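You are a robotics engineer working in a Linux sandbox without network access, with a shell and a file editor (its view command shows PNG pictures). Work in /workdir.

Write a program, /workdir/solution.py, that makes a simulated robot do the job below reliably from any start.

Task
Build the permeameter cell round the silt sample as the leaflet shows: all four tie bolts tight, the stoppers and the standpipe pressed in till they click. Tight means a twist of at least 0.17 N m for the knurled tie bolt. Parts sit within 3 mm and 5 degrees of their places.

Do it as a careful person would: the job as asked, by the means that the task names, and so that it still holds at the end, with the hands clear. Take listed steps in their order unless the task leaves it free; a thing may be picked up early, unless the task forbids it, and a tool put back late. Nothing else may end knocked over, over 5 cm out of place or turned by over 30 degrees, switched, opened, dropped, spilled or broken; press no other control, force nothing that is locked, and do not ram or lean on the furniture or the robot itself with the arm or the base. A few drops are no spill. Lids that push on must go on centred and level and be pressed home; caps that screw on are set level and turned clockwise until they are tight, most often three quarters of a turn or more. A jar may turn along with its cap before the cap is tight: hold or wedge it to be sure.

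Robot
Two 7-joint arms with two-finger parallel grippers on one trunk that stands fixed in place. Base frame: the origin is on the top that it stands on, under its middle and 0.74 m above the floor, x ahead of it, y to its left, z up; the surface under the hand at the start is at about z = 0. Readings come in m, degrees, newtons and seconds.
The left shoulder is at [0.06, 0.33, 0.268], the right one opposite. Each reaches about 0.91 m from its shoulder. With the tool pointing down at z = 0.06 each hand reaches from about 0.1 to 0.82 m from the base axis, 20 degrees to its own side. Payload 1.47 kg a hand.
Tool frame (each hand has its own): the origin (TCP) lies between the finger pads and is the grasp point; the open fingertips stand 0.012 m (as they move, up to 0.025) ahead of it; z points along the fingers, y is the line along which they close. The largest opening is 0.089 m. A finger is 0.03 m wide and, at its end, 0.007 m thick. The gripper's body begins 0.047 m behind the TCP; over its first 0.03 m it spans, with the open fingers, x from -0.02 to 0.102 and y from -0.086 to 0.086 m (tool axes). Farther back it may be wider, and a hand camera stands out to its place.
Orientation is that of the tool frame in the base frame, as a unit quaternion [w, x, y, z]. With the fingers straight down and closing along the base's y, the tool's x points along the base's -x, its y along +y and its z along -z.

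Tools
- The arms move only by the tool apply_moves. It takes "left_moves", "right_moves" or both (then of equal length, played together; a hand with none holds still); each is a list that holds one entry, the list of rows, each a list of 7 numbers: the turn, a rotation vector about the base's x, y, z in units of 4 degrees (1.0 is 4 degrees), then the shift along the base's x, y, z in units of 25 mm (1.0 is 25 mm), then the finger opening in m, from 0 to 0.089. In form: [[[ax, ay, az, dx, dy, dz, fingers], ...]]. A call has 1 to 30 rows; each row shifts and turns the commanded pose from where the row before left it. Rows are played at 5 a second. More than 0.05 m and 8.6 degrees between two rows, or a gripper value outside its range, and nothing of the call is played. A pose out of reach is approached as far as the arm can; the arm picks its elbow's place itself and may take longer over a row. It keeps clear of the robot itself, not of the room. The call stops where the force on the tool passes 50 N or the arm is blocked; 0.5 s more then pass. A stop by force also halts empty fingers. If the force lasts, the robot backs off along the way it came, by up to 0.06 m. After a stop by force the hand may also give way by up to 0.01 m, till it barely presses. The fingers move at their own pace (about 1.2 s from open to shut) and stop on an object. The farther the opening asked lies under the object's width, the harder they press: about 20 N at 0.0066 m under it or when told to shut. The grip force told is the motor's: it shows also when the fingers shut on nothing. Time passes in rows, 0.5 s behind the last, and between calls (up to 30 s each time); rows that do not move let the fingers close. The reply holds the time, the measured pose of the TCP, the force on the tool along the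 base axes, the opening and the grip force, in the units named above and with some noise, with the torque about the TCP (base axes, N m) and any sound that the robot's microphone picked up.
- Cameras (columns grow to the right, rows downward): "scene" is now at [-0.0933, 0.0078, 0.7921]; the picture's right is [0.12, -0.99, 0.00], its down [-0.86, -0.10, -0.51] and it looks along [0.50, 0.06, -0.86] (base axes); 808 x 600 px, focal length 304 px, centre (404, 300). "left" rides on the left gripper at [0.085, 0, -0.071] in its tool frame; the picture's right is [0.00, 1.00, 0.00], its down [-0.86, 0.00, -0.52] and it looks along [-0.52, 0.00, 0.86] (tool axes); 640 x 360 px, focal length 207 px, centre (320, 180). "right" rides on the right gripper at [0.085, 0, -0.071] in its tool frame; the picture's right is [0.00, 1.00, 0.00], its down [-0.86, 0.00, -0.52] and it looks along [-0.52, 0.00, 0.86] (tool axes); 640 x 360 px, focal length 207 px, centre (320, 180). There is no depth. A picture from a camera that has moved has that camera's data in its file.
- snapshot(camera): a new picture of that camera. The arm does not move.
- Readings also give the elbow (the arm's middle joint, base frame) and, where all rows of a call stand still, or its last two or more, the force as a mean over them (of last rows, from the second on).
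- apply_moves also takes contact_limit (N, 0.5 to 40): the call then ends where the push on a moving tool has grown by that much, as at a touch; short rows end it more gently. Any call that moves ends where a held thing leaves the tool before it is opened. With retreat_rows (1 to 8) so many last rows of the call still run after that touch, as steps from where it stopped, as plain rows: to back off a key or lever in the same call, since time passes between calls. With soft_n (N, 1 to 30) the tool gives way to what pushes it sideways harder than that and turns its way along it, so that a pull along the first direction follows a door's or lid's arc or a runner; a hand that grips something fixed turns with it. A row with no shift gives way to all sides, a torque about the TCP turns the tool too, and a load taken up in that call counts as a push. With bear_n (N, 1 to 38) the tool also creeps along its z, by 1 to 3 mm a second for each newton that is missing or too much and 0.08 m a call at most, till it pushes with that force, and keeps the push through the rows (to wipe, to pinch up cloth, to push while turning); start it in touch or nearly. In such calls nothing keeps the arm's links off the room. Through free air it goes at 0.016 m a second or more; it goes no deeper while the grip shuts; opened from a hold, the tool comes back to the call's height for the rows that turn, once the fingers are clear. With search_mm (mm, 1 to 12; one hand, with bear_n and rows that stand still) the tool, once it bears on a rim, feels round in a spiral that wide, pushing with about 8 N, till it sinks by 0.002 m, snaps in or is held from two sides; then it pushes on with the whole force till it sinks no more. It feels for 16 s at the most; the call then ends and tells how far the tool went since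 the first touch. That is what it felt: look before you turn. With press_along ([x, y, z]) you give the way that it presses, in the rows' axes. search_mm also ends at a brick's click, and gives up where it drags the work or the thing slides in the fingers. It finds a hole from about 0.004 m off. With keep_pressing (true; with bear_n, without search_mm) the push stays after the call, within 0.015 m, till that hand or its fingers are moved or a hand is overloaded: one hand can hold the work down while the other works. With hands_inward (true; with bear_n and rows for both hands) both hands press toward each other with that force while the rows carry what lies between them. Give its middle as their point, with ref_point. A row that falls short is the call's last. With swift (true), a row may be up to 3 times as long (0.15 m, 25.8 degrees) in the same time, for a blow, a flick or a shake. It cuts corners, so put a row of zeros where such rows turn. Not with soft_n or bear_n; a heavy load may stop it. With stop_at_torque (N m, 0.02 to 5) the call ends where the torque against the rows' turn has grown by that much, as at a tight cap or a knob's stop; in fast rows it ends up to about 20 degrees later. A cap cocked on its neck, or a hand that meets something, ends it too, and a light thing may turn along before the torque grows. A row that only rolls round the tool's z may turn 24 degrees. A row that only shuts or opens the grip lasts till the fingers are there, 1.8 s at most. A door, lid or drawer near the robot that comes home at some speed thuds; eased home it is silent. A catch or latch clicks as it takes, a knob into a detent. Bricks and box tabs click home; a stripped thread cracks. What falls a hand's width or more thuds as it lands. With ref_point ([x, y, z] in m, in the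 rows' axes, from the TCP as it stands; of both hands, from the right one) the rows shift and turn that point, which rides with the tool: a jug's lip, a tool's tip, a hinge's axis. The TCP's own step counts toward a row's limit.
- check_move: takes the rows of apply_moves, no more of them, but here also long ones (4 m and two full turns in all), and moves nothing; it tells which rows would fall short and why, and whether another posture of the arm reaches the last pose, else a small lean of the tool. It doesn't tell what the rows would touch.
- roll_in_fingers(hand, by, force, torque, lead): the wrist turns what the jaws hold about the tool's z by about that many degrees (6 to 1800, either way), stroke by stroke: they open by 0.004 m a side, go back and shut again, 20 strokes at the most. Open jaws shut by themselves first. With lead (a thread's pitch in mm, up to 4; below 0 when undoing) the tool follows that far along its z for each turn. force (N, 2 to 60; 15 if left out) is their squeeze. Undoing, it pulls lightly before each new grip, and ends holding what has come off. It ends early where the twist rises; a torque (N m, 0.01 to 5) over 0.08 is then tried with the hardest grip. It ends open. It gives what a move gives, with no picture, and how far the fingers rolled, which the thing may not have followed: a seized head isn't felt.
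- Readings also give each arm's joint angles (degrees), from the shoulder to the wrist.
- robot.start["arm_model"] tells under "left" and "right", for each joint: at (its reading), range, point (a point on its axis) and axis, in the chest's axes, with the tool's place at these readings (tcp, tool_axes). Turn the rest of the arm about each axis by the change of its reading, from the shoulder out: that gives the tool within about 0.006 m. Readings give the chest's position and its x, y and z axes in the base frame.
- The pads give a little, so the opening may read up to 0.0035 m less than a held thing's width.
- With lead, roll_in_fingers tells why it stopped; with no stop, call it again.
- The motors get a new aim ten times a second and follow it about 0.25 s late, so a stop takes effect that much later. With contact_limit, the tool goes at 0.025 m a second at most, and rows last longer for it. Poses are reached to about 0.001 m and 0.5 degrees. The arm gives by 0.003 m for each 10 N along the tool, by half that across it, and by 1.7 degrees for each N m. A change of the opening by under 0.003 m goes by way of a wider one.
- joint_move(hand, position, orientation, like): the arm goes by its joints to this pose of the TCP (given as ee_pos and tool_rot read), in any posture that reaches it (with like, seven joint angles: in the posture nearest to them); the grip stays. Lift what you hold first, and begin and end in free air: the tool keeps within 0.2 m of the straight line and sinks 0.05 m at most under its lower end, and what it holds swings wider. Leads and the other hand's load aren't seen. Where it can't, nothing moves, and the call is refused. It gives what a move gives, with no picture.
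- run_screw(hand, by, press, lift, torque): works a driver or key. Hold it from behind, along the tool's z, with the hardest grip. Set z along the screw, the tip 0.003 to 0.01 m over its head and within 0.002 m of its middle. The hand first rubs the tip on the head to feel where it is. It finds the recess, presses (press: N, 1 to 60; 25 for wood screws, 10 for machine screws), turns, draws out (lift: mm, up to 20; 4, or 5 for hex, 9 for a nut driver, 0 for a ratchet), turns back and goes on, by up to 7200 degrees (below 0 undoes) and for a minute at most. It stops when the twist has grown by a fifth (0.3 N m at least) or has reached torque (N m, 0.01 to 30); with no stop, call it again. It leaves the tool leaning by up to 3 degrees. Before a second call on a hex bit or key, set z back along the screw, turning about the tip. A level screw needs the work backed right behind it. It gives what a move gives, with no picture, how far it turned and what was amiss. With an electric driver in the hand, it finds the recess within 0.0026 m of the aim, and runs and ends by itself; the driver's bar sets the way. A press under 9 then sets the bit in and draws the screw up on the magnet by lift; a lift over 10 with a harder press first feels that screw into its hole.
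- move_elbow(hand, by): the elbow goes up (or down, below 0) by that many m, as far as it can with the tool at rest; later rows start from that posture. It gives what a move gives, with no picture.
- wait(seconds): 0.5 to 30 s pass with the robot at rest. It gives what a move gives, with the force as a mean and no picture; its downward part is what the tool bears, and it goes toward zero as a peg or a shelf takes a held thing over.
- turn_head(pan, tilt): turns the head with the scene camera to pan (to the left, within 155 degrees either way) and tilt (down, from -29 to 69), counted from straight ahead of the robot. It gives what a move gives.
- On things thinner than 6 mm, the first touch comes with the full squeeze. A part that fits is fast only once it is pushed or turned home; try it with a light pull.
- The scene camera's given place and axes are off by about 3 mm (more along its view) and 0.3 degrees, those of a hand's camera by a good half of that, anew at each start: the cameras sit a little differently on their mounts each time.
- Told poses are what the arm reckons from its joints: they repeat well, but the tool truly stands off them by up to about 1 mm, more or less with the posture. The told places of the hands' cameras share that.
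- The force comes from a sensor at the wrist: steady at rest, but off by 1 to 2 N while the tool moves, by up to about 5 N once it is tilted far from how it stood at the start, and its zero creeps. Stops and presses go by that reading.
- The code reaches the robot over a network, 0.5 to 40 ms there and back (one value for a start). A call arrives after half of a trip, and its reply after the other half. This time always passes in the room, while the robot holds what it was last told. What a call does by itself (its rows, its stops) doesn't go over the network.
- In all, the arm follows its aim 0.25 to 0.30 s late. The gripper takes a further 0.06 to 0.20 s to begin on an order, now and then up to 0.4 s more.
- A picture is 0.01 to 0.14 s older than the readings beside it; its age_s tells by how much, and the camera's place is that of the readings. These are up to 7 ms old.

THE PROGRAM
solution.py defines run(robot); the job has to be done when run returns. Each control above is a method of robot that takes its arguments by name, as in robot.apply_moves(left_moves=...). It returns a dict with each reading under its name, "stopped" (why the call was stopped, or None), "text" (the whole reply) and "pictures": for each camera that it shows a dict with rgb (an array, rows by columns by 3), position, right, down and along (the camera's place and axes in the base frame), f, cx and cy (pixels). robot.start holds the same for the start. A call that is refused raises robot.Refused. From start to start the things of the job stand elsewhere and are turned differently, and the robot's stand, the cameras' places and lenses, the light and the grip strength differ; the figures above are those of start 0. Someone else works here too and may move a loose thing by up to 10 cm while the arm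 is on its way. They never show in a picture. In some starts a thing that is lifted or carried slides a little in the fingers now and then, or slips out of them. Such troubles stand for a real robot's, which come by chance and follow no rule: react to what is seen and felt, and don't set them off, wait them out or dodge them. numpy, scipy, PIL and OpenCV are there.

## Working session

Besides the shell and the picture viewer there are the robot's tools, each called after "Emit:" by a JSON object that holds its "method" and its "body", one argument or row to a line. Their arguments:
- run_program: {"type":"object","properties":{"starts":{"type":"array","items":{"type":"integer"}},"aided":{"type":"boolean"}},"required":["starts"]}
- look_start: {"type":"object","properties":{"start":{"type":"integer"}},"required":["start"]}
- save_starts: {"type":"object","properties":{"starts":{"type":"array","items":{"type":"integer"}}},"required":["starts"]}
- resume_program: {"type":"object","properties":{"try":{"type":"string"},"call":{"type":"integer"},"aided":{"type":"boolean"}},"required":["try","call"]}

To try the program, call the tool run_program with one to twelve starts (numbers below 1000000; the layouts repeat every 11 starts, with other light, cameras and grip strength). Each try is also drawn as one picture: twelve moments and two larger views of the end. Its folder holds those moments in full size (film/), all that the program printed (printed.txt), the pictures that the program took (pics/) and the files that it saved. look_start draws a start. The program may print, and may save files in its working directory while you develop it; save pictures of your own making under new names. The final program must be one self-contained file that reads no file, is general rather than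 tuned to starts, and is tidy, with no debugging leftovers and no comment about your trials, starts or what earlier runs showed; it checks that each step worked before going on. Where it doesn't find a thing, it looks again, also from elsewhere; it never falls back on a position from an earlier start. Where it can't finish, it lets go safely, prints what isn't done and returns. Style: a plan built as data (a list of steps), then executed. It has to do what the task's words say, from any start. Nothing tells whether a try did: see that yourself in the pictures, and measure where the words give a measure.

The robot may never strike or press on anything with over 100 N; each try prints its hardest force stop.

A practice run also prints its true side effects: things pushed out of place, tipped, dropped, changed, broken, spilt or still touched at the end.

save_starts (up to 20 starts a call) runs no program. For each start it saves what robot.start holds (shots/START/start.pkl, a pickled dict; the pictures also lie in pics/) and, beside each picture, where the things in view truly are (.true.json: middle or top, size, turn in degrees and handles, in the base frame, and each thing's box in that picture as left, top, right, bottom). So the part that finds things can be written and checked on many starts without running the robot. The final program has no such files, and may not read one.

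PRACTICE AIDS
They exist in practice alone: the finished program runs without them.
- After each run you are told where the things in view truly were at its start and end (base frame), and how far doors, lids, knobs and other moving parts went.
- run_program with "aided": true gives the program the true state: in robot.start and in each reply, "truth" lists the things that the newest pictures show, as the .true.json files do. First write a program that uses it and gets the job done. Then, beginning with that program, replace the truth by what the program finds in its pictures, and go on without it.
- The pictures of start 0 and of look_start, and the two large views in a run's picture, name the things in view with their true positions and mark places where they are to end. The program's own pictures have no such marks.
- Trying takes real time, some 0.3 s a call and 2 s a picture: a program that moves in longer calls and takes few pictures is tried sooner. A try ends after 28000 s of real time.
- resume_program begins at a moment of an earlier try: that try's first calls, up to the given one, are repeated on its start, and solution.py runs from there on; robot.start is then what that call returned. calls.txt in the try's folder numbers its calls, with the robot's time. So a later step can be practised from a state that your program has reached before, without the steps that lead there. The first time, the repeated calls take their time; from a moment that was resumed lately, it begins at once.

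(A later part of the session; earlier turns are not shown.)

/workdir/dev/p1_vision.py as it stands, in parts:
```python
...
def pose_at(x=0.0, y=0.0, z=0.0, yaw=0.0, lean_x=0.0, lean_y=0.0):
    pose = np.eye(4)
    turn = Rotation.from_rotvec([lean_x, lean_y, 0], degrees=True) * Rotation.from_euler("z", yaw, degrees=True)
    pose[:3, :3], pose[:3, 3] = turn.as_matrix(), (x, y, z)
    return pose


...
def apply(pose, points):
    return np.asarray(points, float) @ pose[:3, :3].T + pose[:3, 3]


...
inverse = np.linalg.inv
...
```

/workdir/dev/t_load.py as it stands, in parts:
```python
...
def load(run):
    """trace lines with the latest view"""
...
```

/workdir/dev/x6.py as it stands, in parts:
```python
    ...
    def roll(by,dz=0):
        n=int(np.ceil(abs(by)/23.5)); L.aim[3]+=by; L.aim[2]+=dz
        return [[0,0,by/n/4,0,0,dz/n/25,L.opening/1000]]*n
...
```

Emit:
{"method": "run_program", "body": {
  "starts": [22,23,29,30,31,32,33,34,35,36,37,38],
  "aided": true
}}

```text
start 22: the program ran to its end; ended at 454 s after 275 calls; force stops 0; side effects: none; picture: runs/019_start22/film.png
truly, at the start (base frame, m): permeameter base middle [0.477, -0.078, 0.017], turned 107.0 degrees; porous stone middle [0.592, -0.291, 0.011], turned 85.0 degrees; rubber gasket middle [0.514, -0.285, 0.015], turned 85.0 degrees; sample ring middle [0.433, -0.278, 0.032], turned 85.0 degrees; porous stone middle [0.584, -0.395, 0.011], turned 85.0 degrees; rubber gasket middle [0.506, -0.389, 0.015], turned 85.0 degrees; cell spring middle [0.424, -0.382, 0.021], turned 85.0 degrees; cell collar middle [0.351, -0.324, 0.026], turned 85.0 degrees; cell head plate middle [0.583, 0.177, 0.023], turned 90.0 degrees; bolt bush middle [0.493, 0.096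, 0.013], turned 90.0 degrees; bolt bush middle [0.493, 0.15, 0.013], turned 90.0 degrees; bolt bush middle [0.493, 0.204, 0.013], turned 90.0 degrees; bolt bush middle [0.493, 0.258, 0.013], turned 90.0 degrees; knurled tie bolt middle [0.359, 0.097, 0.078], turned 90.0 degrees; knurled tie bolt middle [0.359, 0.151, 0.078], turned 90.0 degrees; knurled tie bolt middle [0.359, 0.205, 0.078], turned 90.0 degrees
truly, at the end (base frame, m): permeameter base middle [0.477, -0.078, 0.017], turned 107.0 degrees; rubber gasket middle [0.479, -0.088, 0.028], turned 89.0 degrees; sample ring middle [0.48, -0.089, 0.058], turned 107.0 degrees; porous stone middle [0.48, -0.088, 0.088], turned 86.0 degrees; rubber gasket middle [0.481, -0.088, 0.089], turned 8.0 degrees; cell collar middle [0.48, -0.089, 0.113], turned 85.0 degrees; cell head plate middle [0.481, -0.089, 0.149], turned -74.0 degrees; bolt bush middle [0.435, -0.054, 0.147], turned 83.0 degrees; bolt bush middle [0.527, -0.124, 0.147], turned 82.0 degrees; bolt bush middle [0.461, -0.143, 0.147], turned 135.0 degrees; bolt bush middle [0.5, -0.035, 0.147], turned 90.0 degrees; knurled tie bolt middle [0.434, -0.054, 0.101], turned 72.0 degrees; knurled tie bolt middle [0.36, 0.151, 0.078], turned 90.0 degrees; knurled tie bolt middle [0.36, 0.205, 0.078], turned 90.0 degrees; knurled tie bolt middle [0.361, 0.259, 0.078], turned 90.0 degrees; bleed stopper middle [0.434, 0.117, 0.021], turned 90.0 degrees
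put in bolt 2: the left hand did not arrive (out of reach)
put in bolt 2: the left hand did not arrive (out of reach)
put in bolt 2: the left hand did not arrive (out of reach)
put in bolt 2: the left hand did not arrive (out of reach)
put in bolt 2: the left hand did not arrive (out of reach)
Not done: put in bolt 2, start bolt 2, put in bolt 3, start bolt 3, put in bolt 4, start bolt 4, snug bolt 1, snug bolt 2, snug bolt 3, snug bolt 4, draw down bolt 1, draw down bolt 2, draw down bolt 3, draw down bolt 4, tighten the bolts, press in stopper 1, press in stopper 2, press in the standpipe

start 23: the program ran to its end; ended at 379 s after 200 calls; force stops 0; side effects: none; picture: runs/019_start23/film.png
truly, at the start (base frame, m): permeameter base middle [0.515, -0.032, 0.017], turned 64.0 degrees; porous stone middle [0.594, -0.262, 0.011], turned 87.0 degrees; rubber gasket middle [0.516, -0.258, 0.015], turned 87.0 degrees; sample ring middle [0.434, -0.254, 0.032], turned 87.0 degrees; porous stone middle [0.589, -0.366, 0.011], turned 87.0 degrees; rubber gasket middle [0.511, -0.362, 0.015], turned 87.0 degrees; cell spring middle [0.429, -0.358, 0.021], turned 87.0 degrees; cell collar middle [0.354, -0.302, 0.026], turned 87.0 degrees; cell head plate middle [0.575, 0.238, 0.023], turned 88.0 degrees; bolt bush middle [0.483, 0.16, 0.013], turned 88.0 degrees; bolt bush middle [0.484, 0.214, 0.013], turned 88.0 degrees; bolt bush middle [0.486, 0.268, 0.013], turned 88.0 degrees; bolt bush middle [0.488, 0.322, 0.013], turned 88.0 degrees; knurled tie bolt middle [0.349, 0.165, 0.078], turned 88.0 degrees; knurled tie bolt middle [0.35, 0.219, 0.078], turned 88.0 degrees; knurled tie bolt middle [0.352, 0.272, 0.078], turned 88.0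 degrees
truly, at the end (base frame, m): permeameter base middle [0.515, -0.032, 0.017], turned 64.0 degrees; rubber gasket middle [0.51, -0.041, 0.028], turned 51.0 degrees; sample ring middle [0.51, -0.041, 0.058], turned 64.0 degrees; porous stone middle [0.509, -0.04, 0.088], turned 87.0 degrees; rubber gasket middle [0.509, -0.041, 0.089], turned 4.0 degrees; cell spring middle [0.437, -0.402, 0.021], turned 8.0 degrees; cell collar middle [0.354, -0.302, 0.026], turned 87.0 degrees; cell head plate middle [0.575, 0.238, 0.023], turned 88.0 degrees; bolt bush middle [0.483, 0.16, 0.013], turned 88.0 degrees; bolt bush middle [0.484, 0.214, 0.013], turned 88.0 degrees; bolt bush middle [0.486, 0.268, 0.013], turned 88.0 degrees; bolt bush middle [0.488, 0.322, 0.013], turned 88.0 degrees; knurled tie bolt middle [0.349, 0.165, 0.078], turned 88.0 degrees; knurled tie bolt middle [0.35, 0.219, 0.078], turned 88.0 degrees; knurled tie bolt middle [0.352, 0.272, 0.078], turned 88.0 degrees; knurled tie bolt middle [0.354, 0.326, 0.078], turned 88.0 degrees
stand the spring: the right hand did not arrive (stopped in row 8 (right hand): the held thing left the tool; the commanded pose is now the measured one)
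stand the spring: the cell spring slipped out of the fingers
stand the spring: the fingers met something on their way round the cell spring
stand the spring: the cell spring is not where it was
stand the spring: the right hand did not arrive (stopped in row 12 (right hand): the arm was blocked (upper arm on something outside); the commanded pose is now the measured one)
Not done: stand the spring, put on the collar, put on the head plate, set in bush 1, set in bush 2, set in bush 3, set in bush 4, put in bolt 1, start bolt 1, put in bolt 2, start bolt 2, put in bolt 3, start bolt 3, put in bolt 4, start bolt 4, snug bolt 1, snug bolt 2, snug bolt 3, snug bolt 4, draw down bolt 1, draw down bolt 2, draw down bolt 3, draw down bolt 4, tighten the bolts, press in stopper 1, press in stopper 2, press in the standpipe

start 29: the program ran to its end; ended at 1008 s after 476 calls; force stops 0; side effects: none; picture: runs/019_start29/film.png
truly, at the start (base frame, m): permeameter base middle [0.428, -0.027, 0.017], turned 72.0 degrees; porous stone middle [0.588, -0.284, 0.011], turned 86.0 degrees; rubber gasket middle [0.51, -0.278, 0.015], turned 86.0 degrees; sample ring middle [0.428, -0.273, 0.032], turned 86.0 degrees; porous stone middle [0.581, -0.387, 0.011], turned 86.0 degrees; rubber gasket middle [0.503, -0.382, 0.015], turned 86.0 degrees; cell spring middle [0.421, -0.376, 0.021], turned 86.0 degrees; cell collar middle [0.347, -0.319, 0.026], turned 86.0 degrees; cell head plate middle [0.571, 0.245, 0.023], turned 86.0 degrees; bolt bush middle [0.475, 0.171, 0.013], turned 86.0 degrees; bolt bush middle [0.479, 0.225, 0.013], turned 86.0 degrees; bolt bush middle [0.483, 0.278, 0.013], turned 86.0 degrees; bolt bush middle [0.487,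 0.332, 0.013], turned 86.0 degrees; knurled tie bolt middle [0.341, 0.181, 0.078], turned 86.0 degrees; knurled tie bolt middle [0.345, 0.235, 0.078], turned 86.0 degrees; knurled tie bolt middle [0.35, 0.289, 0.078], turned 86.0 degrees
truly, at the end (base frame, m): permeameter base middle [0.428, -0.027, 0.017], turned 72.0 degrees; rubber gasket middle [0.425, -0.037, 0.027], turned 60.0 degrees; sample ring middle [0.425, -0.037, 0.058], turned 72.0 degrees; porous stone middle [0.425, -0.037, 0.088], turned 86.0 degrees; rubber gasket middle [0.425, -0.036, 0.088], turned 8.0 degrees; cell collar middle [0.425, -0.037, 0.113], turned 85.0 degrees; cell head plate middle [0.425, -0.037, 0.148], turned 71.0 degrees; bolt bush middle [0.443, -0.092, 0.146], turned 49.0 degrees; bolt bush middle [0.472, -0.004, 0.146], turned 94.0 degrees; bolt bush middle [0.378, -0.07, 0.146], turned 93.0 degrees; knurled tie bolt middle [0.443, -0.092, 0.099], turned 31.0 degrees; knurled tie bolt middle [0.407, 0.017, 0.099], turned 72.0 degrees; knurled tie bolt middle [0.471, -0.004, 0.099], turned 75.0 degrees; knurled tie bolt middle [0.378, -0.07, 0.099], turned 90.0 degrees; bleed stopper middle [0.433, -0.015, 0.171], turned 3.0 degrees; bleed stopper middle [0.417, -0.06, 0.171], turned 176.0 degrees
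lay the lower stone: the right hand did not arrive (stopped in row 11 (right hand): the held thing left the tool; the commanded pose is now the measured one)
put on the collar: the right hand did not arrive (stopped in row 8 (right hand): the held thing left the tool; the commanded pose is now the measured one)
The cell is built.

start 30: the program ran to its end; ended at 540 s after 319 calls; force stops 0; side effects: none; picture: runs/019_start30/film.png
truly, at the start (base frame, m): permeameter base middle [0.453, -0.074, 0.017], turned 71.0 degrees; porous stone middle [0.588, -0.299, 0.011], turned 92.0 degrees; rubber gasket middle [0.51, -0.301, 0.015], turned 92.0 degrees; sample ring middle [0.428, -0.303, 0.032], turned 92.0 degrees; porous stone middle [0.591, -0.403, 0.011], turned 92.0 degrees; rubber gasket middle [0.513, -0.405, 0.015], turned 92.0 degrees; cell spring middle [0.431, -0.407, 0.021], turned 92.0 degrees; cell collar middle [0.352, -0.357, 0.026], turned 92.0 degrees; cell head plate middle [0.575, 0.265, 0.023], turned 89.0 degrees; bolt bush middle [0.483, 0.186, 0.013], turned 89.0 degrees; bolt bush middle [0.484, 0.24, 0.013], turned 89.0 degrees; bolt bush middle [0.485, 0.294, 0.013], turned 89.0 degrees; bolt bush middle [0.487, 0.348, 0.013], turned 89.0 degrees; knurled tie bolt middle [0.349, 0.189, 0.078], turned 89.0 degrees; knurled tie bolt middle [0.35, 0.243, 0.078], turned 89.0 degrees; knurled tie bolt middle [0.351, 0.297, 0.078], turned 89.0 degrees
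truly, at the end (base frame, m): permeameter base middle [0.453, -0.074, 0.017], turned 71.0 degrees; rubber gasket middle [0.449, -0.085, 0.028], turned 60.0 degrees; sample ring middle [0.449, -0.085, 0.058], turned 66.0 degrees; porous stone middle [0.449, -0.084, 0.088], turned 90.0 degrees; rubber gasket middle [0.449, -0.084, 0.089], turned 2.0 degrees; cell collar middle [0.449, -0.084, 0.113], turned 91.0 degrees; cell head plate middle [0.449, -0.084, 0.149], turned 71.0 degrees; bolt bush middle [0.467, -0.139, 0.147], turned 48.0 degrees; bolt bush middle [0.432, -0.03, 0.147], turned 41.0 degrees; bolt bush middle [0.496, -0.052, 0.147], turned 76.0 degrees; bolt bush middle [0.402, -0.117, 0.147], turned 87.0 degrees; knurled tie bolt middle [0.467, -0.139, 0.101], turned 52.0 degrees; knurled tie bolt middle [0.432, -0.03, 0.101], turned 37.0 degrees; knurled tie bolt middle [0.351, 0.297, 0.078], turned 89.0 degrees; knurled tie bolt middle [0.353, 0.351, 0.078], turned 89.0 degrees; bleed stopper middle [0.423, 0.208, 0.021], turned 89.0 degrees
put in bolt 3: the left hand did not arrive (stopped in row 21 (left hand): the arm was blocked (forearm on something outside); the commanded pose is now the measured one)
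put in bolt 3: the left hand did not arrive (stopped in row 4 (left hand): the arm was blocked (forearm on something outside); the commanded pose is now the measured one)
put in bolt 3: the left hand did not arrive (stopped in row 4 (left hand): the arm was blocked (forearm on something outside); the commanded pose is now the measured one)
put in bolt 3: the left hand did not arrive (stopped in row 6 (left hand): the arm was blocked (forearm on something outside); the commanded pose is now the measured one)
put in bolt 3: the left hand did not arrive (stopped in row 4 (left hand): the arm was blocked (forearm on something outside); the commanded pose is now the measured one)
Not done: put in bolt 3, start bolt 3, put in bolt 4, start bolt 4, snug bolt 1, snug bolt 2, snug bolt 3, snug bolt 4, draw down bolt 1, draw down bolt 2, draw down bolt 3, draw down bolt 4, tighten the bolts, press in stopper 1, press in stopper 2, press in the standpipe

start 31: the program ran to its end; ended at 871 s after 412 calls; force stops 0; side effects: none; picture: runs/019_start31/film.png
truly, at the start (base frame, m): permeameter base middle [0.415, -0.042, 0.017], turned 72.0 degrees; porous stone middle [0.586, -0.263, 0.011], turned 93.0 degrees; rubber gasket middle [0.508, -0.267, 0.015], turned 93.0 degrees; sample ring middle [0.426, -0.271, 0.032], turned 93.0 degrees; porous stone middle [0.591, -0.367, 0.011], turned 93.0 degrees; rubber gasket middle [0.513, -0.371, 0.015], turned 93.0 degrees; cell spring middle [0.431, -0.375, 0.021], turned 93.0 degrees; cell collar middle [0.35, -0.326, 0.026], turned 93.0 degrees; cell head plate middle [0.57, 0.205, 0.023], turned 90.0 degrees; bolt bush middle [0.481, 0.124, 0.013], turned 90.0 degrees; bolt bush middle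 [0.48, 0.178, 0.013], turned 90.0 degrees; bolt bush middle [0.48, 0.232, 0.013], turned 90.0 degrees; bolt bush middle [0.48, 0.286, 0.013], turned 90.0 degrees; knurled tie bolt middle [0.347, 0.123, 0.078], turned 90.0 degrees; knurled tie bolt middle [0.346, 0.177, 0.078], turned 90.0 degrees; knurled tie bolt middle [0.346, 0.231, 0.078], turned 90.0 degrees
truly, at the end (base frame, m): permeameter base middle [0.414, -0.042, 0.017], turned 71.0 degrees; rubber gasket middle [0.412, -0.053, 0.027], turned 81.0 degrees; sample ring middle [0.411, -0.052, 0.058], turned 68.0 degrees; porous stone middle [0.411, -0.051, 0.088], turned 92.0 degrees; rubber gasket middle [0.411, -0.051, 0.088], turned 5.0 degrees; cell collar middle [0.411, -0.052, 0.113], turned 92.0 degrees; cell head plate middle [0.41, -0.051, 0.148], turned 72.0 degrees; bolt bush middle [0.428, -0.106, 0.146], turned 49.0 degrees; bolt bush middle [0.364, -0.085, 0.146], turned 91.0 degrees; bolt bush middle [0.457, -0.019, 0.146], turned 94.0 degrees; knurled tie bolt middle [0.393, 0.002, 0.099], turned 20.0 degrees; knurled tie bolt middle [0.428, -0.107, 0.099], turned 73.0 degrees; knurled tie bolt middle [0.364, -0.085, 0.099], turned 19.0 degrees; knurled tie bolt middle [0.458, -0.019, 0.099], turned 78.0 degrees; bleed stopper middle [0.403, -0.074, 0.171], turned 120.0 degrees; bleed stopper middle [0.418, -0.028, 0.171], turned 173.0 degrees
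start bolt 2: the stroke was stopped (stopped in row 28 (left hand): the arm was blocked (upper arm on something outside); the commanded pose is now the measured one)
press in the standpipe: the left hand did not arrive (stopped in row 11 (left hand): the arm was blocked (forearm on something outside); the commanded pose is now the measured one)
press in the standpipe: the left hand did not arrive (stopped in row 5 (left hand): the arm was blocked (forearm on something outside); the commanded pose is now the measured one)
The cell is built.

start 32: the program ran to its end; ended at 911 s after 395 calls; force stops 0; side effects: none; picture: runs/019_start32/film.png
truly, at the start (base frame, m): permeameter base middle [0.444, 0.059, 0.017], turned 83.0 degrees; porous stone middle [0.581, -0.184, 0.011], turned 91.0 degrees; rubber gasket middle [0.504, -0.185, 0.015], turned 91.0 degrees; sample ring middle [0.422, -0.187, 0.032], turned 91.0 degrees; porous stone middle [0.584, -0.288, 0.011], turned 91.0 degrees; rubber gasket middle [0.506, -0.289, 0.015], turned 91.0 degrees; cell spring middle [0.424, -0.291, 0.021], turned 91.0 degrees; cell collar middle [0.345, -0.241, 0.026], turned 91.0 degrees; cell head plate middle [0.557, 0.336, 0.023], turned 90.0 degrees; bolt bush middle [0.467, 0.255, 0.013], turned 90.0 degrees; bolt bush middle [0.467, 0.309, 0.013], turned 90.0 degrees; bolt bush middle [0.467, 0.363, 0.013], turned 90.0 degrees; bolt bush middle [0.467, 0.417, 0.013], turned 90.0 degrees; knurled tie bolt middle [0.333, 0.255, 0.078], turned 90.0 degrees; knurled tie bolt middle [0.333, 0.309, 0.078], turned 90.0 degrees; knurled tie bolt middle [0.333, 0.363, 0.078], turned 90.0 degrees
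truly, at the end (base frame, m): permeameter base middle [0.444, 0.059, 0.017], turned 83.0 degrees; rubber gasket middle [0.444, 0.048, 0.027], turned -7.0 degrees; sample ring middle [0.443, 0.048, 0.058], turned 83.0 degrees; porous stone middle [0.443, 0.049, 0.088], turned 91.0 degrees; rubber gasket middle [0.443, 0.049, 0.088], turned 7.0 degrees; cell collar middle [0.443, 0.048, 0.113], turned 91.0 degrees; cell head plate middle [0.443, 0.048, 0.148], turned 83.0 degrees; bolt bush middle [0.471, -0.002, 0.146], turned 46.0 degrees; bolt bush middle [0.415, 0.098, 0.146], turned 66.0 degrees; bolt bush middle [0.482, 0.089, 0.146], turned 88.0 degrees; bolt bush middle [0.403, 0.007, 0.146], turned 106.0 degrees; knurled tie bolt middle [0.47, -0.002, 0.099], turned 31.0 degrees; knurled tie bolt middle [0.415, 0.098, 0.099], turned 102.0 degrees; knurled tie bolt middle [0.482, 0.089, 0.099], turned 96.0 degrees; knurled tie bolt middle [0.403, 0.007, 0.099], turned 80.0 degrees; bleed stopper middle [0.446, 0.072, 0.171], turned 128.0 degrees
The cell is built.

start 33: the program ran to its end; ended at 625 s after 350 calls; force stops 0; side effects: none; picture: runs/019_start33/film.png
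truly, at the start (base frame, m): permeameter base middle [0.477, -0.078, 0.017], turned 107.0 degrees; porous stone middle [0.592, -0.291, 0.011], turned 85.0 degrees; rubber gasket middle [0.514, -0.285, 0.015], turned 85.0 degrees; sample ring middle [0.433, -0.278, 0.032], turned 85.0 degrees; porous stone middle [0.584, -0.395, 0.011], turned 85.0 degrees; rubber gasket middle [0.506, -0.389, 0.015], turned 85.0 degrees; cell spring middle [0.424, -0.382, 0.021], turned 85.0 degrees; cell collar middle [0.351, -0.324, 0.026], turned 85.0 degrees; cell head plate middle [0.583, 0.177, 0.023], turned 90.0 degrees; bolt bush middle [0.493, 0.096, 0.013], turned 90.0 degrees; bolt bush middle [0.493, 0.15, 0.013], turned 90.0 degrees; bolt bush middle [0.493, 0.204, 0.013], turned 90.0 degrees; bolt bush middle [0.493, 0.258, 0.013], turned 90.0 degrees; knurled tie bolt middle [0.359, 0.097, 0.078], turned 90.0 degrees; knurled tie bolt middle [0.359, 0.151, 0.078], turned 90.0 degrees; knurled tie bolt middle [0.359, 0.205, 0.078], turned 90.0 degrees
truly, at the end (base frame, m): permeameter base middle [0.477, -0.078, 0.017], turned 107.0 degrees; porous stone middle [0.532, -0.196, 0.022], turned 117.0 degrees; rubber gasket middle [0.481, -0.088, 0.028], turned -61.0 degrees; sample ring middle [0.48, -0.088, 0.058], turned 107.0 degrees; rubber gasket middle [0.506, -0.389, 0.015], turned 85.0 degrees; cell spring middle [0.424, -0.382, 0.021], turned 85.0 degrees; cell collar middle [0.351, -0.324, 0.026], turned 85.0 degrees; cell head plate middle [0.583, 0.177, 0.023], turned 90.0 degrees; bolt bush middle [0.493, 0.096, 0.013], turned 90.0 degrees; bolt bush middle [0.493, 0.15, 0.013], turned 90.0 degrees; bolt bush middle [0.493, 0.204, 0.013], turned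 90.0 degrees; bolt bush middle [0.493, 0.258, 0.013], turned 90.0 degrees; knurled tie bolt middle [0.359, 0.097, 0.078], turned 90.0 degrees; knurled tie bolt middle [0.359, 0.151, 0.078], turned 90.0 degrees; knurled tie bolt middle [0.359, 0.205, 0.078], turned 90.0 degrees; knurled tie bolt middle [0.359, 0.259, 0.078], turned 90.0 degrees
lay the lower stone: the right hand did not arrive (stopped in row 14 (right hand): the held thing left the tool; the commanded pose is now the measured one)
lay the upper stone: the porous stone is not where it was
lay the upper stone: no porous stone is to be seen
lay the upper stone: no porous stone is to be seen
lay the upper stone: no porous stone is to be seen
lay the upper stone: no porous stone is to be seen
Not done: lay the upper stone, put on the upper gasket, stand the spring, put on the collar, put on the head plate, set in bush 1, set in bush 2, set in bush 3, set in bush 4, put in bolt 1, start bolt 1, put in bolt 2, start bolt 2, put in bolt 3, start bolt 3, put in bolt 4, start bolt 4, snug bolt 1, snug bolt 2, snug bolt 3, snug bolt 4, draw down bolt 1, draw down bolt 2, draw down bolt 3, draw down bolt 4, tighten the bolts, press in stopper 1, press in stopper 2, press in the standpipe

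start 34: the program ran to its end; ended at 948 s after 424 calls; force stops 0; side effects: none; picture: runs/019_start34/film.png
truly, at the start (base frame, m): permeameter base middle [0.515, -0.032, 0.017], turned 64.0 degrees; porous stone middle [0.594, -0.262, 0.011], turned 87.0 degrees; rubber gasket middle [0.516, -0.258, 0.015], turned 87.0 degrees; sample ring middle [0.434, -0.254, 0.032], turned 87.0 degrees; porous stone middle [0.589, -0.366, 0.011], turned 87.0 degrees; rubber gasket middle [0.511, -0.362, 0.015], turned 87.0 degrees; cell spring middle [0.429, -0.358, 0.021], turned 87.0 degrees; cell collar middle [0.354, -0.302, 0.026], turned 87.0 degrees; cell head plate middle [0.575, 0.238, 0.023], turned 88.0 degrees; bolt bush middle [0.483, 0.16, 0.013], turned 88.0 degrees; bolt bush middle [0.485, 0.214, 0.013], turned 88.0 degrees; bolt bush middle [0.486, 0.268, 0.013], turned 88.0 degrees; bolt bush middle [0.488, 0.322, 0.013], turned 88.0 degrees; knurled tie bolt middle [0.349, 0.164, 0.078], turned 88.0 degrees; knurled tie bolt middle [0.351, 0.218, 0.078], turned 88.0 degrees; knurled tie bolt middle [0.352, 0.272, 0.078], turned 88.0 degrees
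truly, at the end (base frame, m): permeameter base middle [0.515, -0.032, 0.017], turned 64.0 degrees; rubber gasket middle [0.51, -0.041, 0.028], turned 50.0 degrees; sample ring middle [0.509, -0.041, 0.058], turned 64.0 degrees; rubber gasket middle [0.51, -0.041, 0.088], turned 5.0 degrees; cell collar middle [0.511, -0.041, 0.113], turned 87.0 degrees; cell head plate middle [0.511, -0.041, 0.148], turned 64.0 degrees; bolt bush middle [0.521, -0.098, 0.146], turned 41.0 degrees; bolt bush middle [0.46, -0.068, 0.146], turned 86.0 degrees; knurled tie bolt middle [0.52, -0.098, 0.099], turned -53.0 degrees; knurled tie bolt middle [0.499, 0.015, 0.099], turned 166.0 degrees; knurled tie bolt middle [0.561, -0.015, 0.099], turned 131.0 degrees; knurled tie bolt middle [0.459, -0.068, 0.099], turned 88.0 degrees; bleed stopper middle [0.521, -0.019, 0.172], turned 110.0 degrees; bleed stopper middle [0.5, -0.063, 0.171], turned -39.0 degrees; standpipe middle [0.511, -0.041, 0.233], turned 88.0 degrees; sample cell tray middle [0.472, -0.308, 0.008], turned 87.0 degrees
put in bolt 3: the left hand did not arrive (stopped in row 28 (left hand): the arm was blocked (forearm on something outside); the commanded pose is now the measured one)
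The cell is built.

start 35: the program ran to its end; ended at 476 s after 276 calls; force stops 0; side effects: none; picture: runs/019_start35/film.png
truly, at the start (base frame, m): permeameter base middle [0.511, -0.05, 0.017], turned 60.0 degrees; porous stone middle [0.595, -0.308, 0.011], turned 84.0 degrees; rubber gasket middle [0.518, -0.299, 0.015], turned 84.0 degrees; sample ring middle [0.436, -0.29, 0.032], turned 84.0 degrees; porous stone middle [0.584, -0.411, 0.011], turned 84.0 degrees; rubber gasket middle [0.506, -0.403, 0.015], turned 84.0 degrees; cell spring middle [0.425, -0.394, 0.021], turned 84.0 degrees; cell collar middle [0.353, -0.334, 0.026], turned 84.0 degrees; cell head plate middle [0.575, 0.259, 0.023], turned 84.0 degrees; bolt bush middle [0.477, 0.188, 0.013], turned 84.0 degrees; bolt bush middle [0.483, 0.241, 0.013], turned 84.0 degrees; bolt bush middle [0.488, 0.295, 0.013], turned 84.0 degrees; bolt bush middle [0.494, 0.349, 0.013], turned 84.0 degrees; knurled tie bolt middle [0.344, 0.201, 0.078], turned 84.0 degrees; knurled tie bolt middle [0.35, 0.255, 0.078], turned 84.0 degrees; knurled tie bolt middle [0.355, 0.309, 0.078], turned 84.0 degrees
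truly, at the end (base frame, m): permeameter base middle [0.511, -0.05, 0.017], turned 60.0 degrees; rubber gasket middle [0.506, -0.059, 0.028], turned -30.0 degrees; sample ring middle [0.505, -0.059, 0.058], turned 60.0 degrees; porous stone middle [0.505, -0.058, 0.088], turned 85.0 degrees; rubber gasket middle [0.505, -0.058, 0.089], turned 7.0 degrees; cell collar middle [0.505, -0.059, 0.113], turned 84.0 degrees; cell head plate middle [0.506, -0.059, 0.149], turned 60.0 degrees; bolt bush middle [0.512, -0.116, 0.147], turned 37.0 degrees; bolt bush middle [0.499, -0.002, 0.147], turned 30.0 degrees; bolt bush middle [0.558, -0.036, 0.147], turned 83.0 degrees; bolt bush middle [0.454, -0.082, 0.147], turned 84.0 degrees; knurled tie bolt middle [0.512, -0.116, 0.101], turned 51.0 degrees; knurled tie bolt middle [0.499, -0.002, 0.101], turned 42.0 degrees; knurled tie bolt middle [0.355, 0.309, 0.078], turned 84.0 degrees; knurled tie bolt middle [0.361, 0.363, 0.078], turned 84.0 degrees; bleed stopper middle [0.42, 0.215, 0.021], turned 84.0 degrees
put in bolt 3: the left hand did not arrive (stopped in row 24 (left hand): the arm was blocked (forearm on something outside); the commanded pose is now the measured one)
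put in bolt 3: the left hand did not arrive (stopped in row 4 (left hand): the arm was blocked (forearm on something outside); the commanded pose is now the measured one)
put in bolt 3: the left hand did not arrive (stopped in row 5 (left hand): the arm was blocked; the commanded pose is now the measured one)
put in bolt 3: the left hand did not arrive (stopped in row 4 (left hand): the arm was blocked; the commanded pose is now the measured one)
put in bolt 3: the left hand did not arrive (stopped in row 4 (left hand): the arm was blocked (forearm on something outside); the commanded pose is now the measured one)
Not done: put in bolt 3, start bolt 3, put in bolt 4, start bolt 4, snug bolt 1, snug bolt 2, snug bolt 3, snug bolt 4, draw down bolt 1, draw down bolt 2, draw down bolt 3, draw down bolt 4, tighten the bolts, press in stopper 1, press in stopper 2, press in the standpipe

start 36: the program ran to its end; ended at 903 s after 412 calls; force stops 0; side effects: none; picture: runs/019_start36/film.png
truly, at the start (base frame, m): permeameter base middle [0.468, 0.097, 0.017], turned 86.0 degrees; porous stone middle [0.593, -0.153, 0.011], turned 87.0 degrees; rubber gasket middle [0.515, -0.149, 0.015], turned 87.0 degrees; sample ring middle [0.433, -0.144, 0.032], turned 87.0 degrees; porous stone middle [0.587, -0.257, 0.011], turned 87.0 degrees; rubber gasket middle [0.509, -0.253, 0.015], turned 87.0 degrees; cell spring middle [0.427, -0.248, 0.021], turned 87.0 degrees; cell collar middle [0.352, -0.192, 0.026], turned 87.0 degrees; cell head plate middle [0.569, 0.345, 0.023], turned 90.0 degrees; bolt bush middle [0.48, 0.264, 0.013], turned 90.0 degrees; bolt bush middle [0.479, 0.318, 0.013], turned 90.0 degrees; bolt bush middle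 [0.479, 0.372, 0.013], turned 90.0 degrees; bolt bush middle [0.479, 0.426, 0.013], turned 90.0 degrees; knurled tie bolt middle [0.346, 0.264, 0.078], turned 90.0 degrees; knurled tie bolt middle [0.345, 0.318, 0.078], turned 90.0 degrees; knurled tie bolt middle [0.345, 0.372, 0.078], turned 90.0 degrees
truly, at the end (base frame, m): permeameter base middle [0.468, 0.097, 0.017], turned 86.0 degrees; rubber gasket middle [0.467, 0.086, 0.027], turned 76.0 degrees; sample ring middle [0.466, 0.085, 0.058], turned 86.0 degrees; porous stone middle [0.466, 0.086, 0.088], turned 87.0 degrees; rubber gasket middle [0.466, 0.086, 0.088], turned 8.0 degrees; cell collar middle [0.467, 0.085, 0.113], turned 87.0 degrees; cell head plate middle [0.467, 0.086, 0.148], turned 86.0 degrees; bolt bush middle [0.498, 0.038, 0.146], turned 63.0 degrees; bolt bush middle [0.437, 0.134, 0.146], turned 64.0 degrees; bolt bush middle [0.505, 0.129, 0.146], turned 73.0 degrees; bolt bush middle [0.43, 0.042, 0.146], turned 96.0 degrees; knurled tie bolt middle [0.498, 0.038, 0.099], turned 86.0 degrees; knurled tie bolt middle [0.436, 0.134, 0.099], turned 65.0 degrees; knurled tie bolt middle [0.504, 0.129, 0.099], turned 84.0 degrees; knurled tie bolt middle [0.43, 0.042, 0.099], turned 81.0 degrees; bleed stopper middle [0.469, 0.11, 0.171], turned 22.0 degrees
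The cell is built.

start 37: the program ran to its end; ended at 972 s after 427 calls; force stops 0; side effects: none; picture: runs/019_start37/film.png
truly, at the start (base frame, m): permeameter base middle [0.405, -0.064, 0.017], turned 85.0 degrees; porous stone middle [0.588, -0.244, 0.011], turned 91.0 degrees; rubber gasket middle [0.51, -0.246, 0.015], turned 91.0 degrees; sample ring middle [0.428, -0.248, 0.032], turned 91.0 degrees; porous stone middle [0.591, -0.348, 0.011], turned 91.0 degrees; rubber gasket middle [0.513, -0.35, 0.015], turned 91.0 degrees; cell spring middle [0.431, -0.352, 0.021], turned 91.0 degrees; cell collar middle [0.352, -0.302, 0.026], turned 91.0 degrees; cell head plate middle [0.585, 0.193, 0.023], turned 90.0 degrees; bolt bush middle [0.495, 0.112, 0.013], turned 90.0 degrees; bolt bush middle [0.495, 0.166, 0.013], turned 90.0 degrees; bolt bush middle [0.494, 0.22, 0.013], turned 90.0 degrees; bolt bush middle [0.494, 0.274, 0.013], turned 90.0 degrees; knurled tie bolt middle [0.361, 0.111, 0.078], turned 90.0 degrees; knurled tie bolt middle [0.361, 0.165, 0.078], turned 90.0 degrees; knurled tie bolt middle [0.36, 0.219, 0.078], turned 90.0 degrees
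truly, at the end (base frame, m): permeameter base middle [0.405, -0.063, 0.017], turned 85.0 degrees; rubber gasket middle [0.404, -0.073, 0.027], turned 74.0 degrees; sample ring middle [0.404, -0.073, 0.058], turned 85.0 degrees; porous stone middle [0.404, -0.073, 0.088], turned 90.0 degrees; rubber gasket middle [0.405, -0.073, 0.088], turned 4.0 degrees; cell collar middle [0.404, -0.073, 0.113], turned 91.0 degrees; cell head plate middle [0.404, -0.073, 0.148], turned 85.0 degrees; bolt bush middle [0.434, -0.123, 0.146], turned 62.0 degrees; bolt bush middle [0.374, -0.025, 0.146], turned 62.0 degrees; bolt bush middle [0.442, -0.031, 0.146], turned 92.0 degrees; bolt bush middle [0.366, -0.116, 0.146], turned 93.0 degrees; knurled tie bolt middle [0.434, -0.123, 0.099], turned -41.0 degrees; knurled tie bolt middle [0.374, -0.025, 0.099], turned 118.0 degrees; knurled tie bolt middle [0.441, -0.031, 0.099], turned 101.0 degrees; knurled tie bolt middle [0.366, -0.117, 0.099], turned 87.0 degrees; bleed stopper middle [0.406, -0.049, 0.171], turned 135.0 degrees
The cell is built.

start 38: the program ran to its end; ended at 1035 s after 500 calls; force stops 0; side effects: none; picture: runs/019_start38/film.png
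truly, at the start (base frame, m): permeameter base middle [0.473, 0.179, 0.017], turned 102.0 degrees; porous stone middle [0.577, -0.027, 0.011], turned 91.0 degrees; rubber gasket middle [0.499, -0.028, 0.015], turned 91.0 degrees; sample ring middle [0.417, -0.029, 0.032], turned 91.0 degrees; porous stone middle [0.578, -0.131, 0.011], turned 91.0 degrees; rubber gasket middle [0.5, -0.132, 0.015], turned 91.0 degrees; cell spring middle [0.418, -0.133, 0.021], turned 91.0 degrees; cell collar middle [0.339, -0.082, 0.026], turned 91.0 degrees; cell head plate middle [0.567, 0.419, 0.023], turned 91.0 degrees; bolt bush middle [0.478, 0.336, 0.013], turned 91.0 degrees; bolt bush middle [0.477, 0.39, 0.013], turned 91.0 degrees; bolt bush middle [0.476, 0.444, 0.013], turned 91.0 degrees; bolt bush middle [0.475, 0.498, 0.013], turned 91.0 degrees; knurled tie bolt middle [0.344, 0.334, 0.078], turned 91.0 degrees; knurled tie bolt middle [0.343, 0.388, 0.078], turned 91.0 degrees; knurled tie bolt middle [0.342, 0.442, 0.078], turned 91.0 degrees
truly, at the end (base frame, m): permeameter base middle [0.473, 0.179, 0.017], turned 102.0 degrees; rubber gasket middle [0.476, 0.167, 0.027], turned -67.0 degrees; sample ring middle [0.476, 0.167, 0.058], turned 101.0 degrees; porous stone middle [0.475, 0.167, 0.088], turned 89.0 degrees; rubber gasket middle [0.475, 0.167, 0.088], turned 5.0 degrees; cell collar middle [0.475, 0.168, 0.113], turned 89.0 degrees; cell head plate middle [0.475, 0.168, 0.148], turned -79.0 degrees; bolt bush middle [0.433, 0.206, 0.146], turned 78.0 degrees; bolt bush middle [0.518, 0.13, 0.146], turned 78.0 degrees; bolt bush middle [0.452, 0.116, 0.146], turned 79.0 degrees; bolt bush middle [0.499, 0.22, 0.146], turned 101.0 degrees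; knurled tie bolt middle [0.433, 0.206, 0.099], turned 64.0 degrees; knurled tie bolt middle [0.518, 0.13, 0.099], turned 89.0 degrees; knurled tie bolt middle [0.452, 0.116, 0.099], turned 88.0 degrees; knurled tie bolt middle [0.499, 0.22, 0.099], turned 85.0 degrees; bleed stopper middle [0.48, 0.145, 0.171], turned 38.0 degrees
put on the collar: the cell collar is not where it was
The cell is built.
```

```bash
cd /workdir/dev; cat > t_post.py <<'E'
import pickle,sys,numpy as np
np.set_printoptions(precision=0,suppress=True,linewidth=200)
run,side,every=sys.argv[1],sys.argv[2],int(sys.argv[3])
D=pickle.load(open(f'../runs/{run}/log.pkl','rb')); k=0
lo,hi=(int(sys.argv[4]),int(sys.argv[5])) if len(sys.argv)>4 else (0,9999)
print('start',D['start'][side+'_joint angles'],D['start'][side+'_elbow'])
for n,name,kw,r in D['log']:
    if name=='apply_moves' and side+'_moves' in kw and len(kw[side+'_moves'][0])>7 and lo<=n<=hi:
        k+=1
        if k%every==0 or r['stopped'] and 'force' not in r['stopped']: print(n,1000*np.array(r[side+'_ee_pos']),np.array(r[side+'_joint angles']),'elbow',1000*np.array(r[side+'_elbow']),(r['stopped'] or '')[25:75])
E
python3 t_post.py 019_start30 left 2; python3 t_post.py 019_start22 left 3; python3 - <<'E'
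import pickle
D=pickle.load(open('/workdir/runs/019_start30/log.pkl','rb'))
for s in ('left','right'): print(D['start']['arm_model'][s])
E
```

```text
start [49.2, -32.1, -28.6, 133.1, -15.2, 76.2, -151.9] [0.0029, 0.435, 0.541]
10 [519. -85. 210.] [40. 30.  3. 78. -2. 71. 43.] elbow [207. 204. 494.] 
14 [ 448. -114.  142.] [ 32.  29.  20.  94. -11.  59. -34.] elbow [207. 216. 501.] 
20 [385. 200. 220.] [ 19. -23.   3. 141.   1.  62.  21.] elbow [ -3. 349. 558.] 
174 [448. -85. 193.] [ 37.  21.  12.  96.  -5.  64. 122.] elbow [175. 230. 524.] 
190 [ 466. -138.  192.] [ 36.  32.  18.  80. -10.  69.  25.] elbow [211. 200. 489.] 
205 [430. -30. 192.] [ 27.  11.  19. 110.  -4.  60.  25.] elbow [147. 267. 546.] 
221 [496. -52. 192.] [30. 23. 14. 93. -6. 64. 52.] elbow [195. 238. 517.] 
258 [ 402. -116.  192.] [33. 21. 23. 98. -9. 63. 66.] elbow [174. 232. 525.] 
274 [ 468. -138.  328.] [ 37.  34.  21.  54. -12.  93.  39.] elbow [213. 190. 482.] 
280 [ 467. -138.  187.] [  14.   42.   51.   79.  -33.   74. -136.] elbow [264. 236. 464.] 
282 [ 467. -139.  185.] [  13.   44.   54.   79.  -35.   75. -147.] elbow [269. 238. 459.] 
284 [ 467. -139.  184.] [  14.   43.   53.   79.  -34.   75. -148.] elbow [267. 237. 460.] 
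296 [432. -30. 327.] [-17.  19.  73.  91. -18.  83.  35.] elbow [180. 314. 540.] 
301 [432. -28. 188.] [ -24.   55.   92.  106.  -56.   82. -129.] elbow [300. 377. 437.] 
303 [432. -29. 185.] [ -23.   58.   93.  106.  -59.   84. -148.] elbow [309. 379. 424.] 
305 [432. -30. 185.] [ -23.   59.   93.  106.  -59.   84. -148.] elbow [309. 379. 423.] 
309 [385. 156. 218.] [-80.  43. 120. 135. -38.  74. -36.] elbow [136. 502. 499.] and): the arm was blocked (forearm on something ou
311 [385. 159. 238.] [-81.  44. 123. 133. -37.  77. -34.] elbow [132. 503. 499.] nd): the arm was blocked (forearm on something out
313 [384. 162. 257.] [-87.  40. 128. 132. -32.  77. -36.] elbow [110. 490. 514.] nd): the arm was blocked (forearm on something out
315 [379. 178. 269.] [-92.  41. 131. 132. -31.  80. -25.] elbow [ 95. 498. 511.] nd): the arm was blocked (forearm on something out
317 [378. 182. 287.] [-95.  40. 135. 130. -28.  81. -25.] elbow [ 83. 491. 517.] nd): the arm was blocked (forearm on something out
319 [480. 247. 330.] [-107.   18.  127.  110.  -14.   81.   24.] elbow [ 83. 398. 557.] 
start [48.9, -23.9, -13.5, 116.4, -5.4, 86.9, -143.1] [0.0221, 0.3921, 0.5569]
12 [480. -55. 141.] [ 48.  24.  -6. 100.   3.  56. 130.] elbow [177. 211. 515.] 
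18 [500. 256. 220.] [  9.  -4.   0. 122.   0.  61.  10.] elbow [ 93. 324. 564.] 
162 [480. -87. 194.] [ 22.  28.  29.  89. -14.  67. -20.] elbow [216. 240. 505.] 
187 [493. 151.  92.] [ 11.  12.  12. 127.  -3.  42.  33.] elbow [165. 299. 545.] 
211 [ 462. -141.  191.] [ 35.  32.  20.  80. -12.  69. 109.] elbow [212. 201. 489.] 
232 [361.  98. 216.] [ 16. -18.  20. 136.   7.  61.  32.] elbow [ 15. 324. 562.] 
246 [436. -55. 188.] [  -3.   25.   57.  104.  -23.   64. -138.] elbow [212. 295. 522.] 
249 [436. -54. 185.] [  -5.   26.   59.  104.  -25.   64. -148.] elbow [216. 298. 519.] 
262 [ 517. -104.  358.] [-128.  -53.  129.   20.   43.  113.   43.] elbow [248. 154. 417.] 
275 [479. 243. 330.] [-81.  37. 116. 109. -33.  89.  40.] elbow [131. 480. 515.] 
{'at': [49.21, -32.07, -28.57, 133.13, -15.15, 76.19, -151.9], 'range': [[-175.0, 175.0], [-116.0, 118.0], [-175.0, 175.0], [-3.0, 181.0], [-175.0, 175.0], [-95.0, 178.0], [-175.0, 175.0]], 'point': [[0.06, 0.33, 0.0], [0.06, 0.33, 0.0], [-0.0416, 0.4478, 0.2483], [0.0029, 0.4346, 0.2728], [0.3215, 0.2872, 0.2635], [0.3215, 0.2872, 0.2635], [0.3885, 0.2513, 0.1665]], 'axis': [[0.0, 0.0, -1.0], [0.7571, 0.6533, 0.0], [0.3468, -0.402, -0.8474], [0.4001, 0.8806, -0.2539], [-0.8562, 0.458, 0.2392], [0.4717, 0.8818, -0.0001], [0.0005, -0.0001, 1.0]], 'slides': [False, False, False, False, False, False, False], 'tcp': [0.3884, 0.2514, 0.0167], 'tool_axes': [[-1.0, 0.0007, 0.0005], [0.0007, 1.0, 0.0001], [-0.0005, 0.0001, -1.0]]}
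{'at': [44.82, -14.06, -6.42, 119.69, -1.67, 74.36, -141.11], 'range': [[-175.0, 175.0], [-116.0, 118.0], [-175.0, 175.0], [-3.0, 181.0], [-175.0, 175.0], [-95.0, 178.0], [-175.0, 175.0]], 'point': [[0.06, -0.33, 0.0], [0.06, -0.33, 0.0], [0.0095, -0.3802, 0.2843], [0.0496, -0.3487, 0.2969], [0.3234, -0.1296, 0.2788], [0.3234, -0.1296, 0.2788], [0.3824, -0.0818, 0.1817]], 'axis': [[0.0, 0.0, 1.0], [-0.7048, 0.7094, 0.0], [-0.1723, -0.1712, 0.9701], [-0.6234, 0.7814, 0.0272], [0.7479, 0.6061, -0.2708], [-0.6298, 0.7768, -0.0009], [-0.0003, -0.0015, -1.0]], 'slides': [False, False, False, False, False, False, False], 'tcp': [0.3823, -0.0821, 0.0319], 'tool_axes': [[-1.0, -0.0026, 0.0003], [-0.0026, 1.0, -0.0014], [-0.0003, -0.0015, -1.0]]}
```

View /workdir/runs/019_start30/film.png

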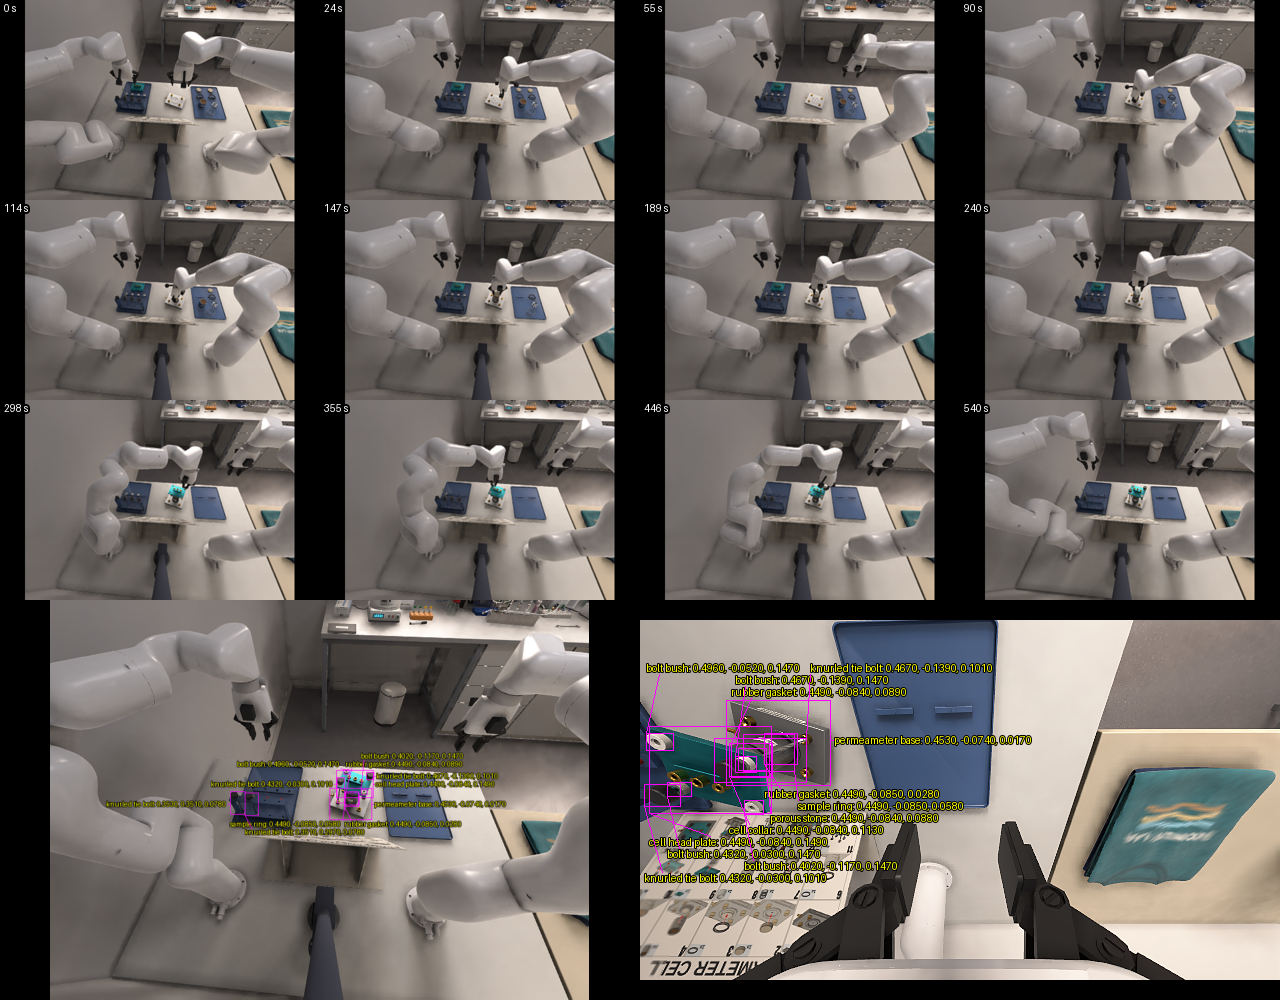

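```bash
cd /workdir/dev; cat > t_slip.py <<'E'
from t_bundle import *
import sys
# true slides and drops
for run in sys.argv[1:]:
    D=pickle.load(open(f'../runs/{run}/log.pkl','rb')); print('==',run,end=' '); cur=None; last=D['start']; k=0
    for n,name,kw,r in D['log']:
        if name!='snapshot': last=r
        for side in ('left','right'):
            if name!='apply_moves' or side+'_moves' not in kw: continue
            P=pose_at(*1000*np.array(last[side+'_ee_pos'])); P[:3,:3]=Rotation.from_quat(np.roll(last[side+'_tool_rot'],-1)).as_matrix()*[-1,1,-1]
            if 'left the tool' in str(r['stopped']): print('\n  DROP lift',k,'call',n,cur,'row',r['stopped'][15:17],'of',len(kw[side+'_moves'][0]),'at',P[:3,3].round(),'picked at',P0.round(),end=' '); cur=None; continue
            if last[side+'_gripper_force']<4: cur=None; continue
            best=None
            for t in r.get('truth') or []:
                q=apply(inverse(P),1000*np.array(t['centre'])); top=q[2]+500*t['size'][2]
                if np.hypot(*q[:2])<(30 if 'gasket' in t['name'] else 9) and top>-30 and (best is None or top>best[0]): best=(top,t,q)
            if best and cur is None: cur=best[1]['name']; q0=best[2]; k+=1; P0=P[:3,3]
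            elif best and cur==best[1]['name'] and best[2][2]-q0[2]<-2: print('\n  slide lift',k,'call',n,cur,(best[2]-q0).round(1),'tilt',best[1]['tilt'],end=' '); q0=best[2]
    print()
E
python3 t_slip.py $(cd ../runs; ls -d 019*); python3 t_post.py 019_start23 right 3 100 200
```

```text
== 019_start22 
  slide lift 5 call 97 rubber gasket [-0.1  0.7 -2.1] tilt 2 
== 019_start23 
  DROP lift 6 call 118 cell spring row 8  of 17 at [ 452. -271.  151.] picked at [ 431. -358.   36.] 
== 019_start29 
  DROP lift 1 call 36 porous stone row 11 of 16 at [ 469. -104.  110.] picked at [ 588. -284.   30.] 
  DROP lift 8 call 179 cell collar row 8  of 17 at [ 354. -293.  191.] picked at [ 348. -320.   42.] 
== 019_start30 
== 019_start31 
== 019_start32 
== 019_start33 
  DROP lift 1 call 37 porous stone row 14 of 17 at [482. -92. 111.] picked at [ 592. -290.   30.] 
== 019_start34 
== 019_start35 
== 019_start36 
== 019_start37 
== 019_start38 
start [47.6, -14.8, -9.3, 105.5, -2.4, 89.0, -141.4] [0.0499, -0.3541, 0.565]
118 [ 452. -271.  151.] [ 28.  -8. -20. 139.  -4.  49.   4.] elbow [  74. -342.  565.] and): the held thing left the tool; the commanded 
120 [511. -41. 143.] [ 38.  18.  -6. 109.   2.  54.  24.] elbow [ 173. -248.  531.] 
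133 [ 501. -144.  133.] [ 25.   8.  -2. 123.   0.  48.  23.] elbow [ 147. -292.  550.] 
157 [ 560. -280.  220.] [ 11.   7.  -6. 110.   0.  63.   5.] elbow [ 145. -318.  553.] 
198 [ 272. -205.  213.] [ 15. -48.  14. 157.  10.  70.  65.] elbow [-121. -365.  502.] hand): the arm was blocked (upper arm on something
```

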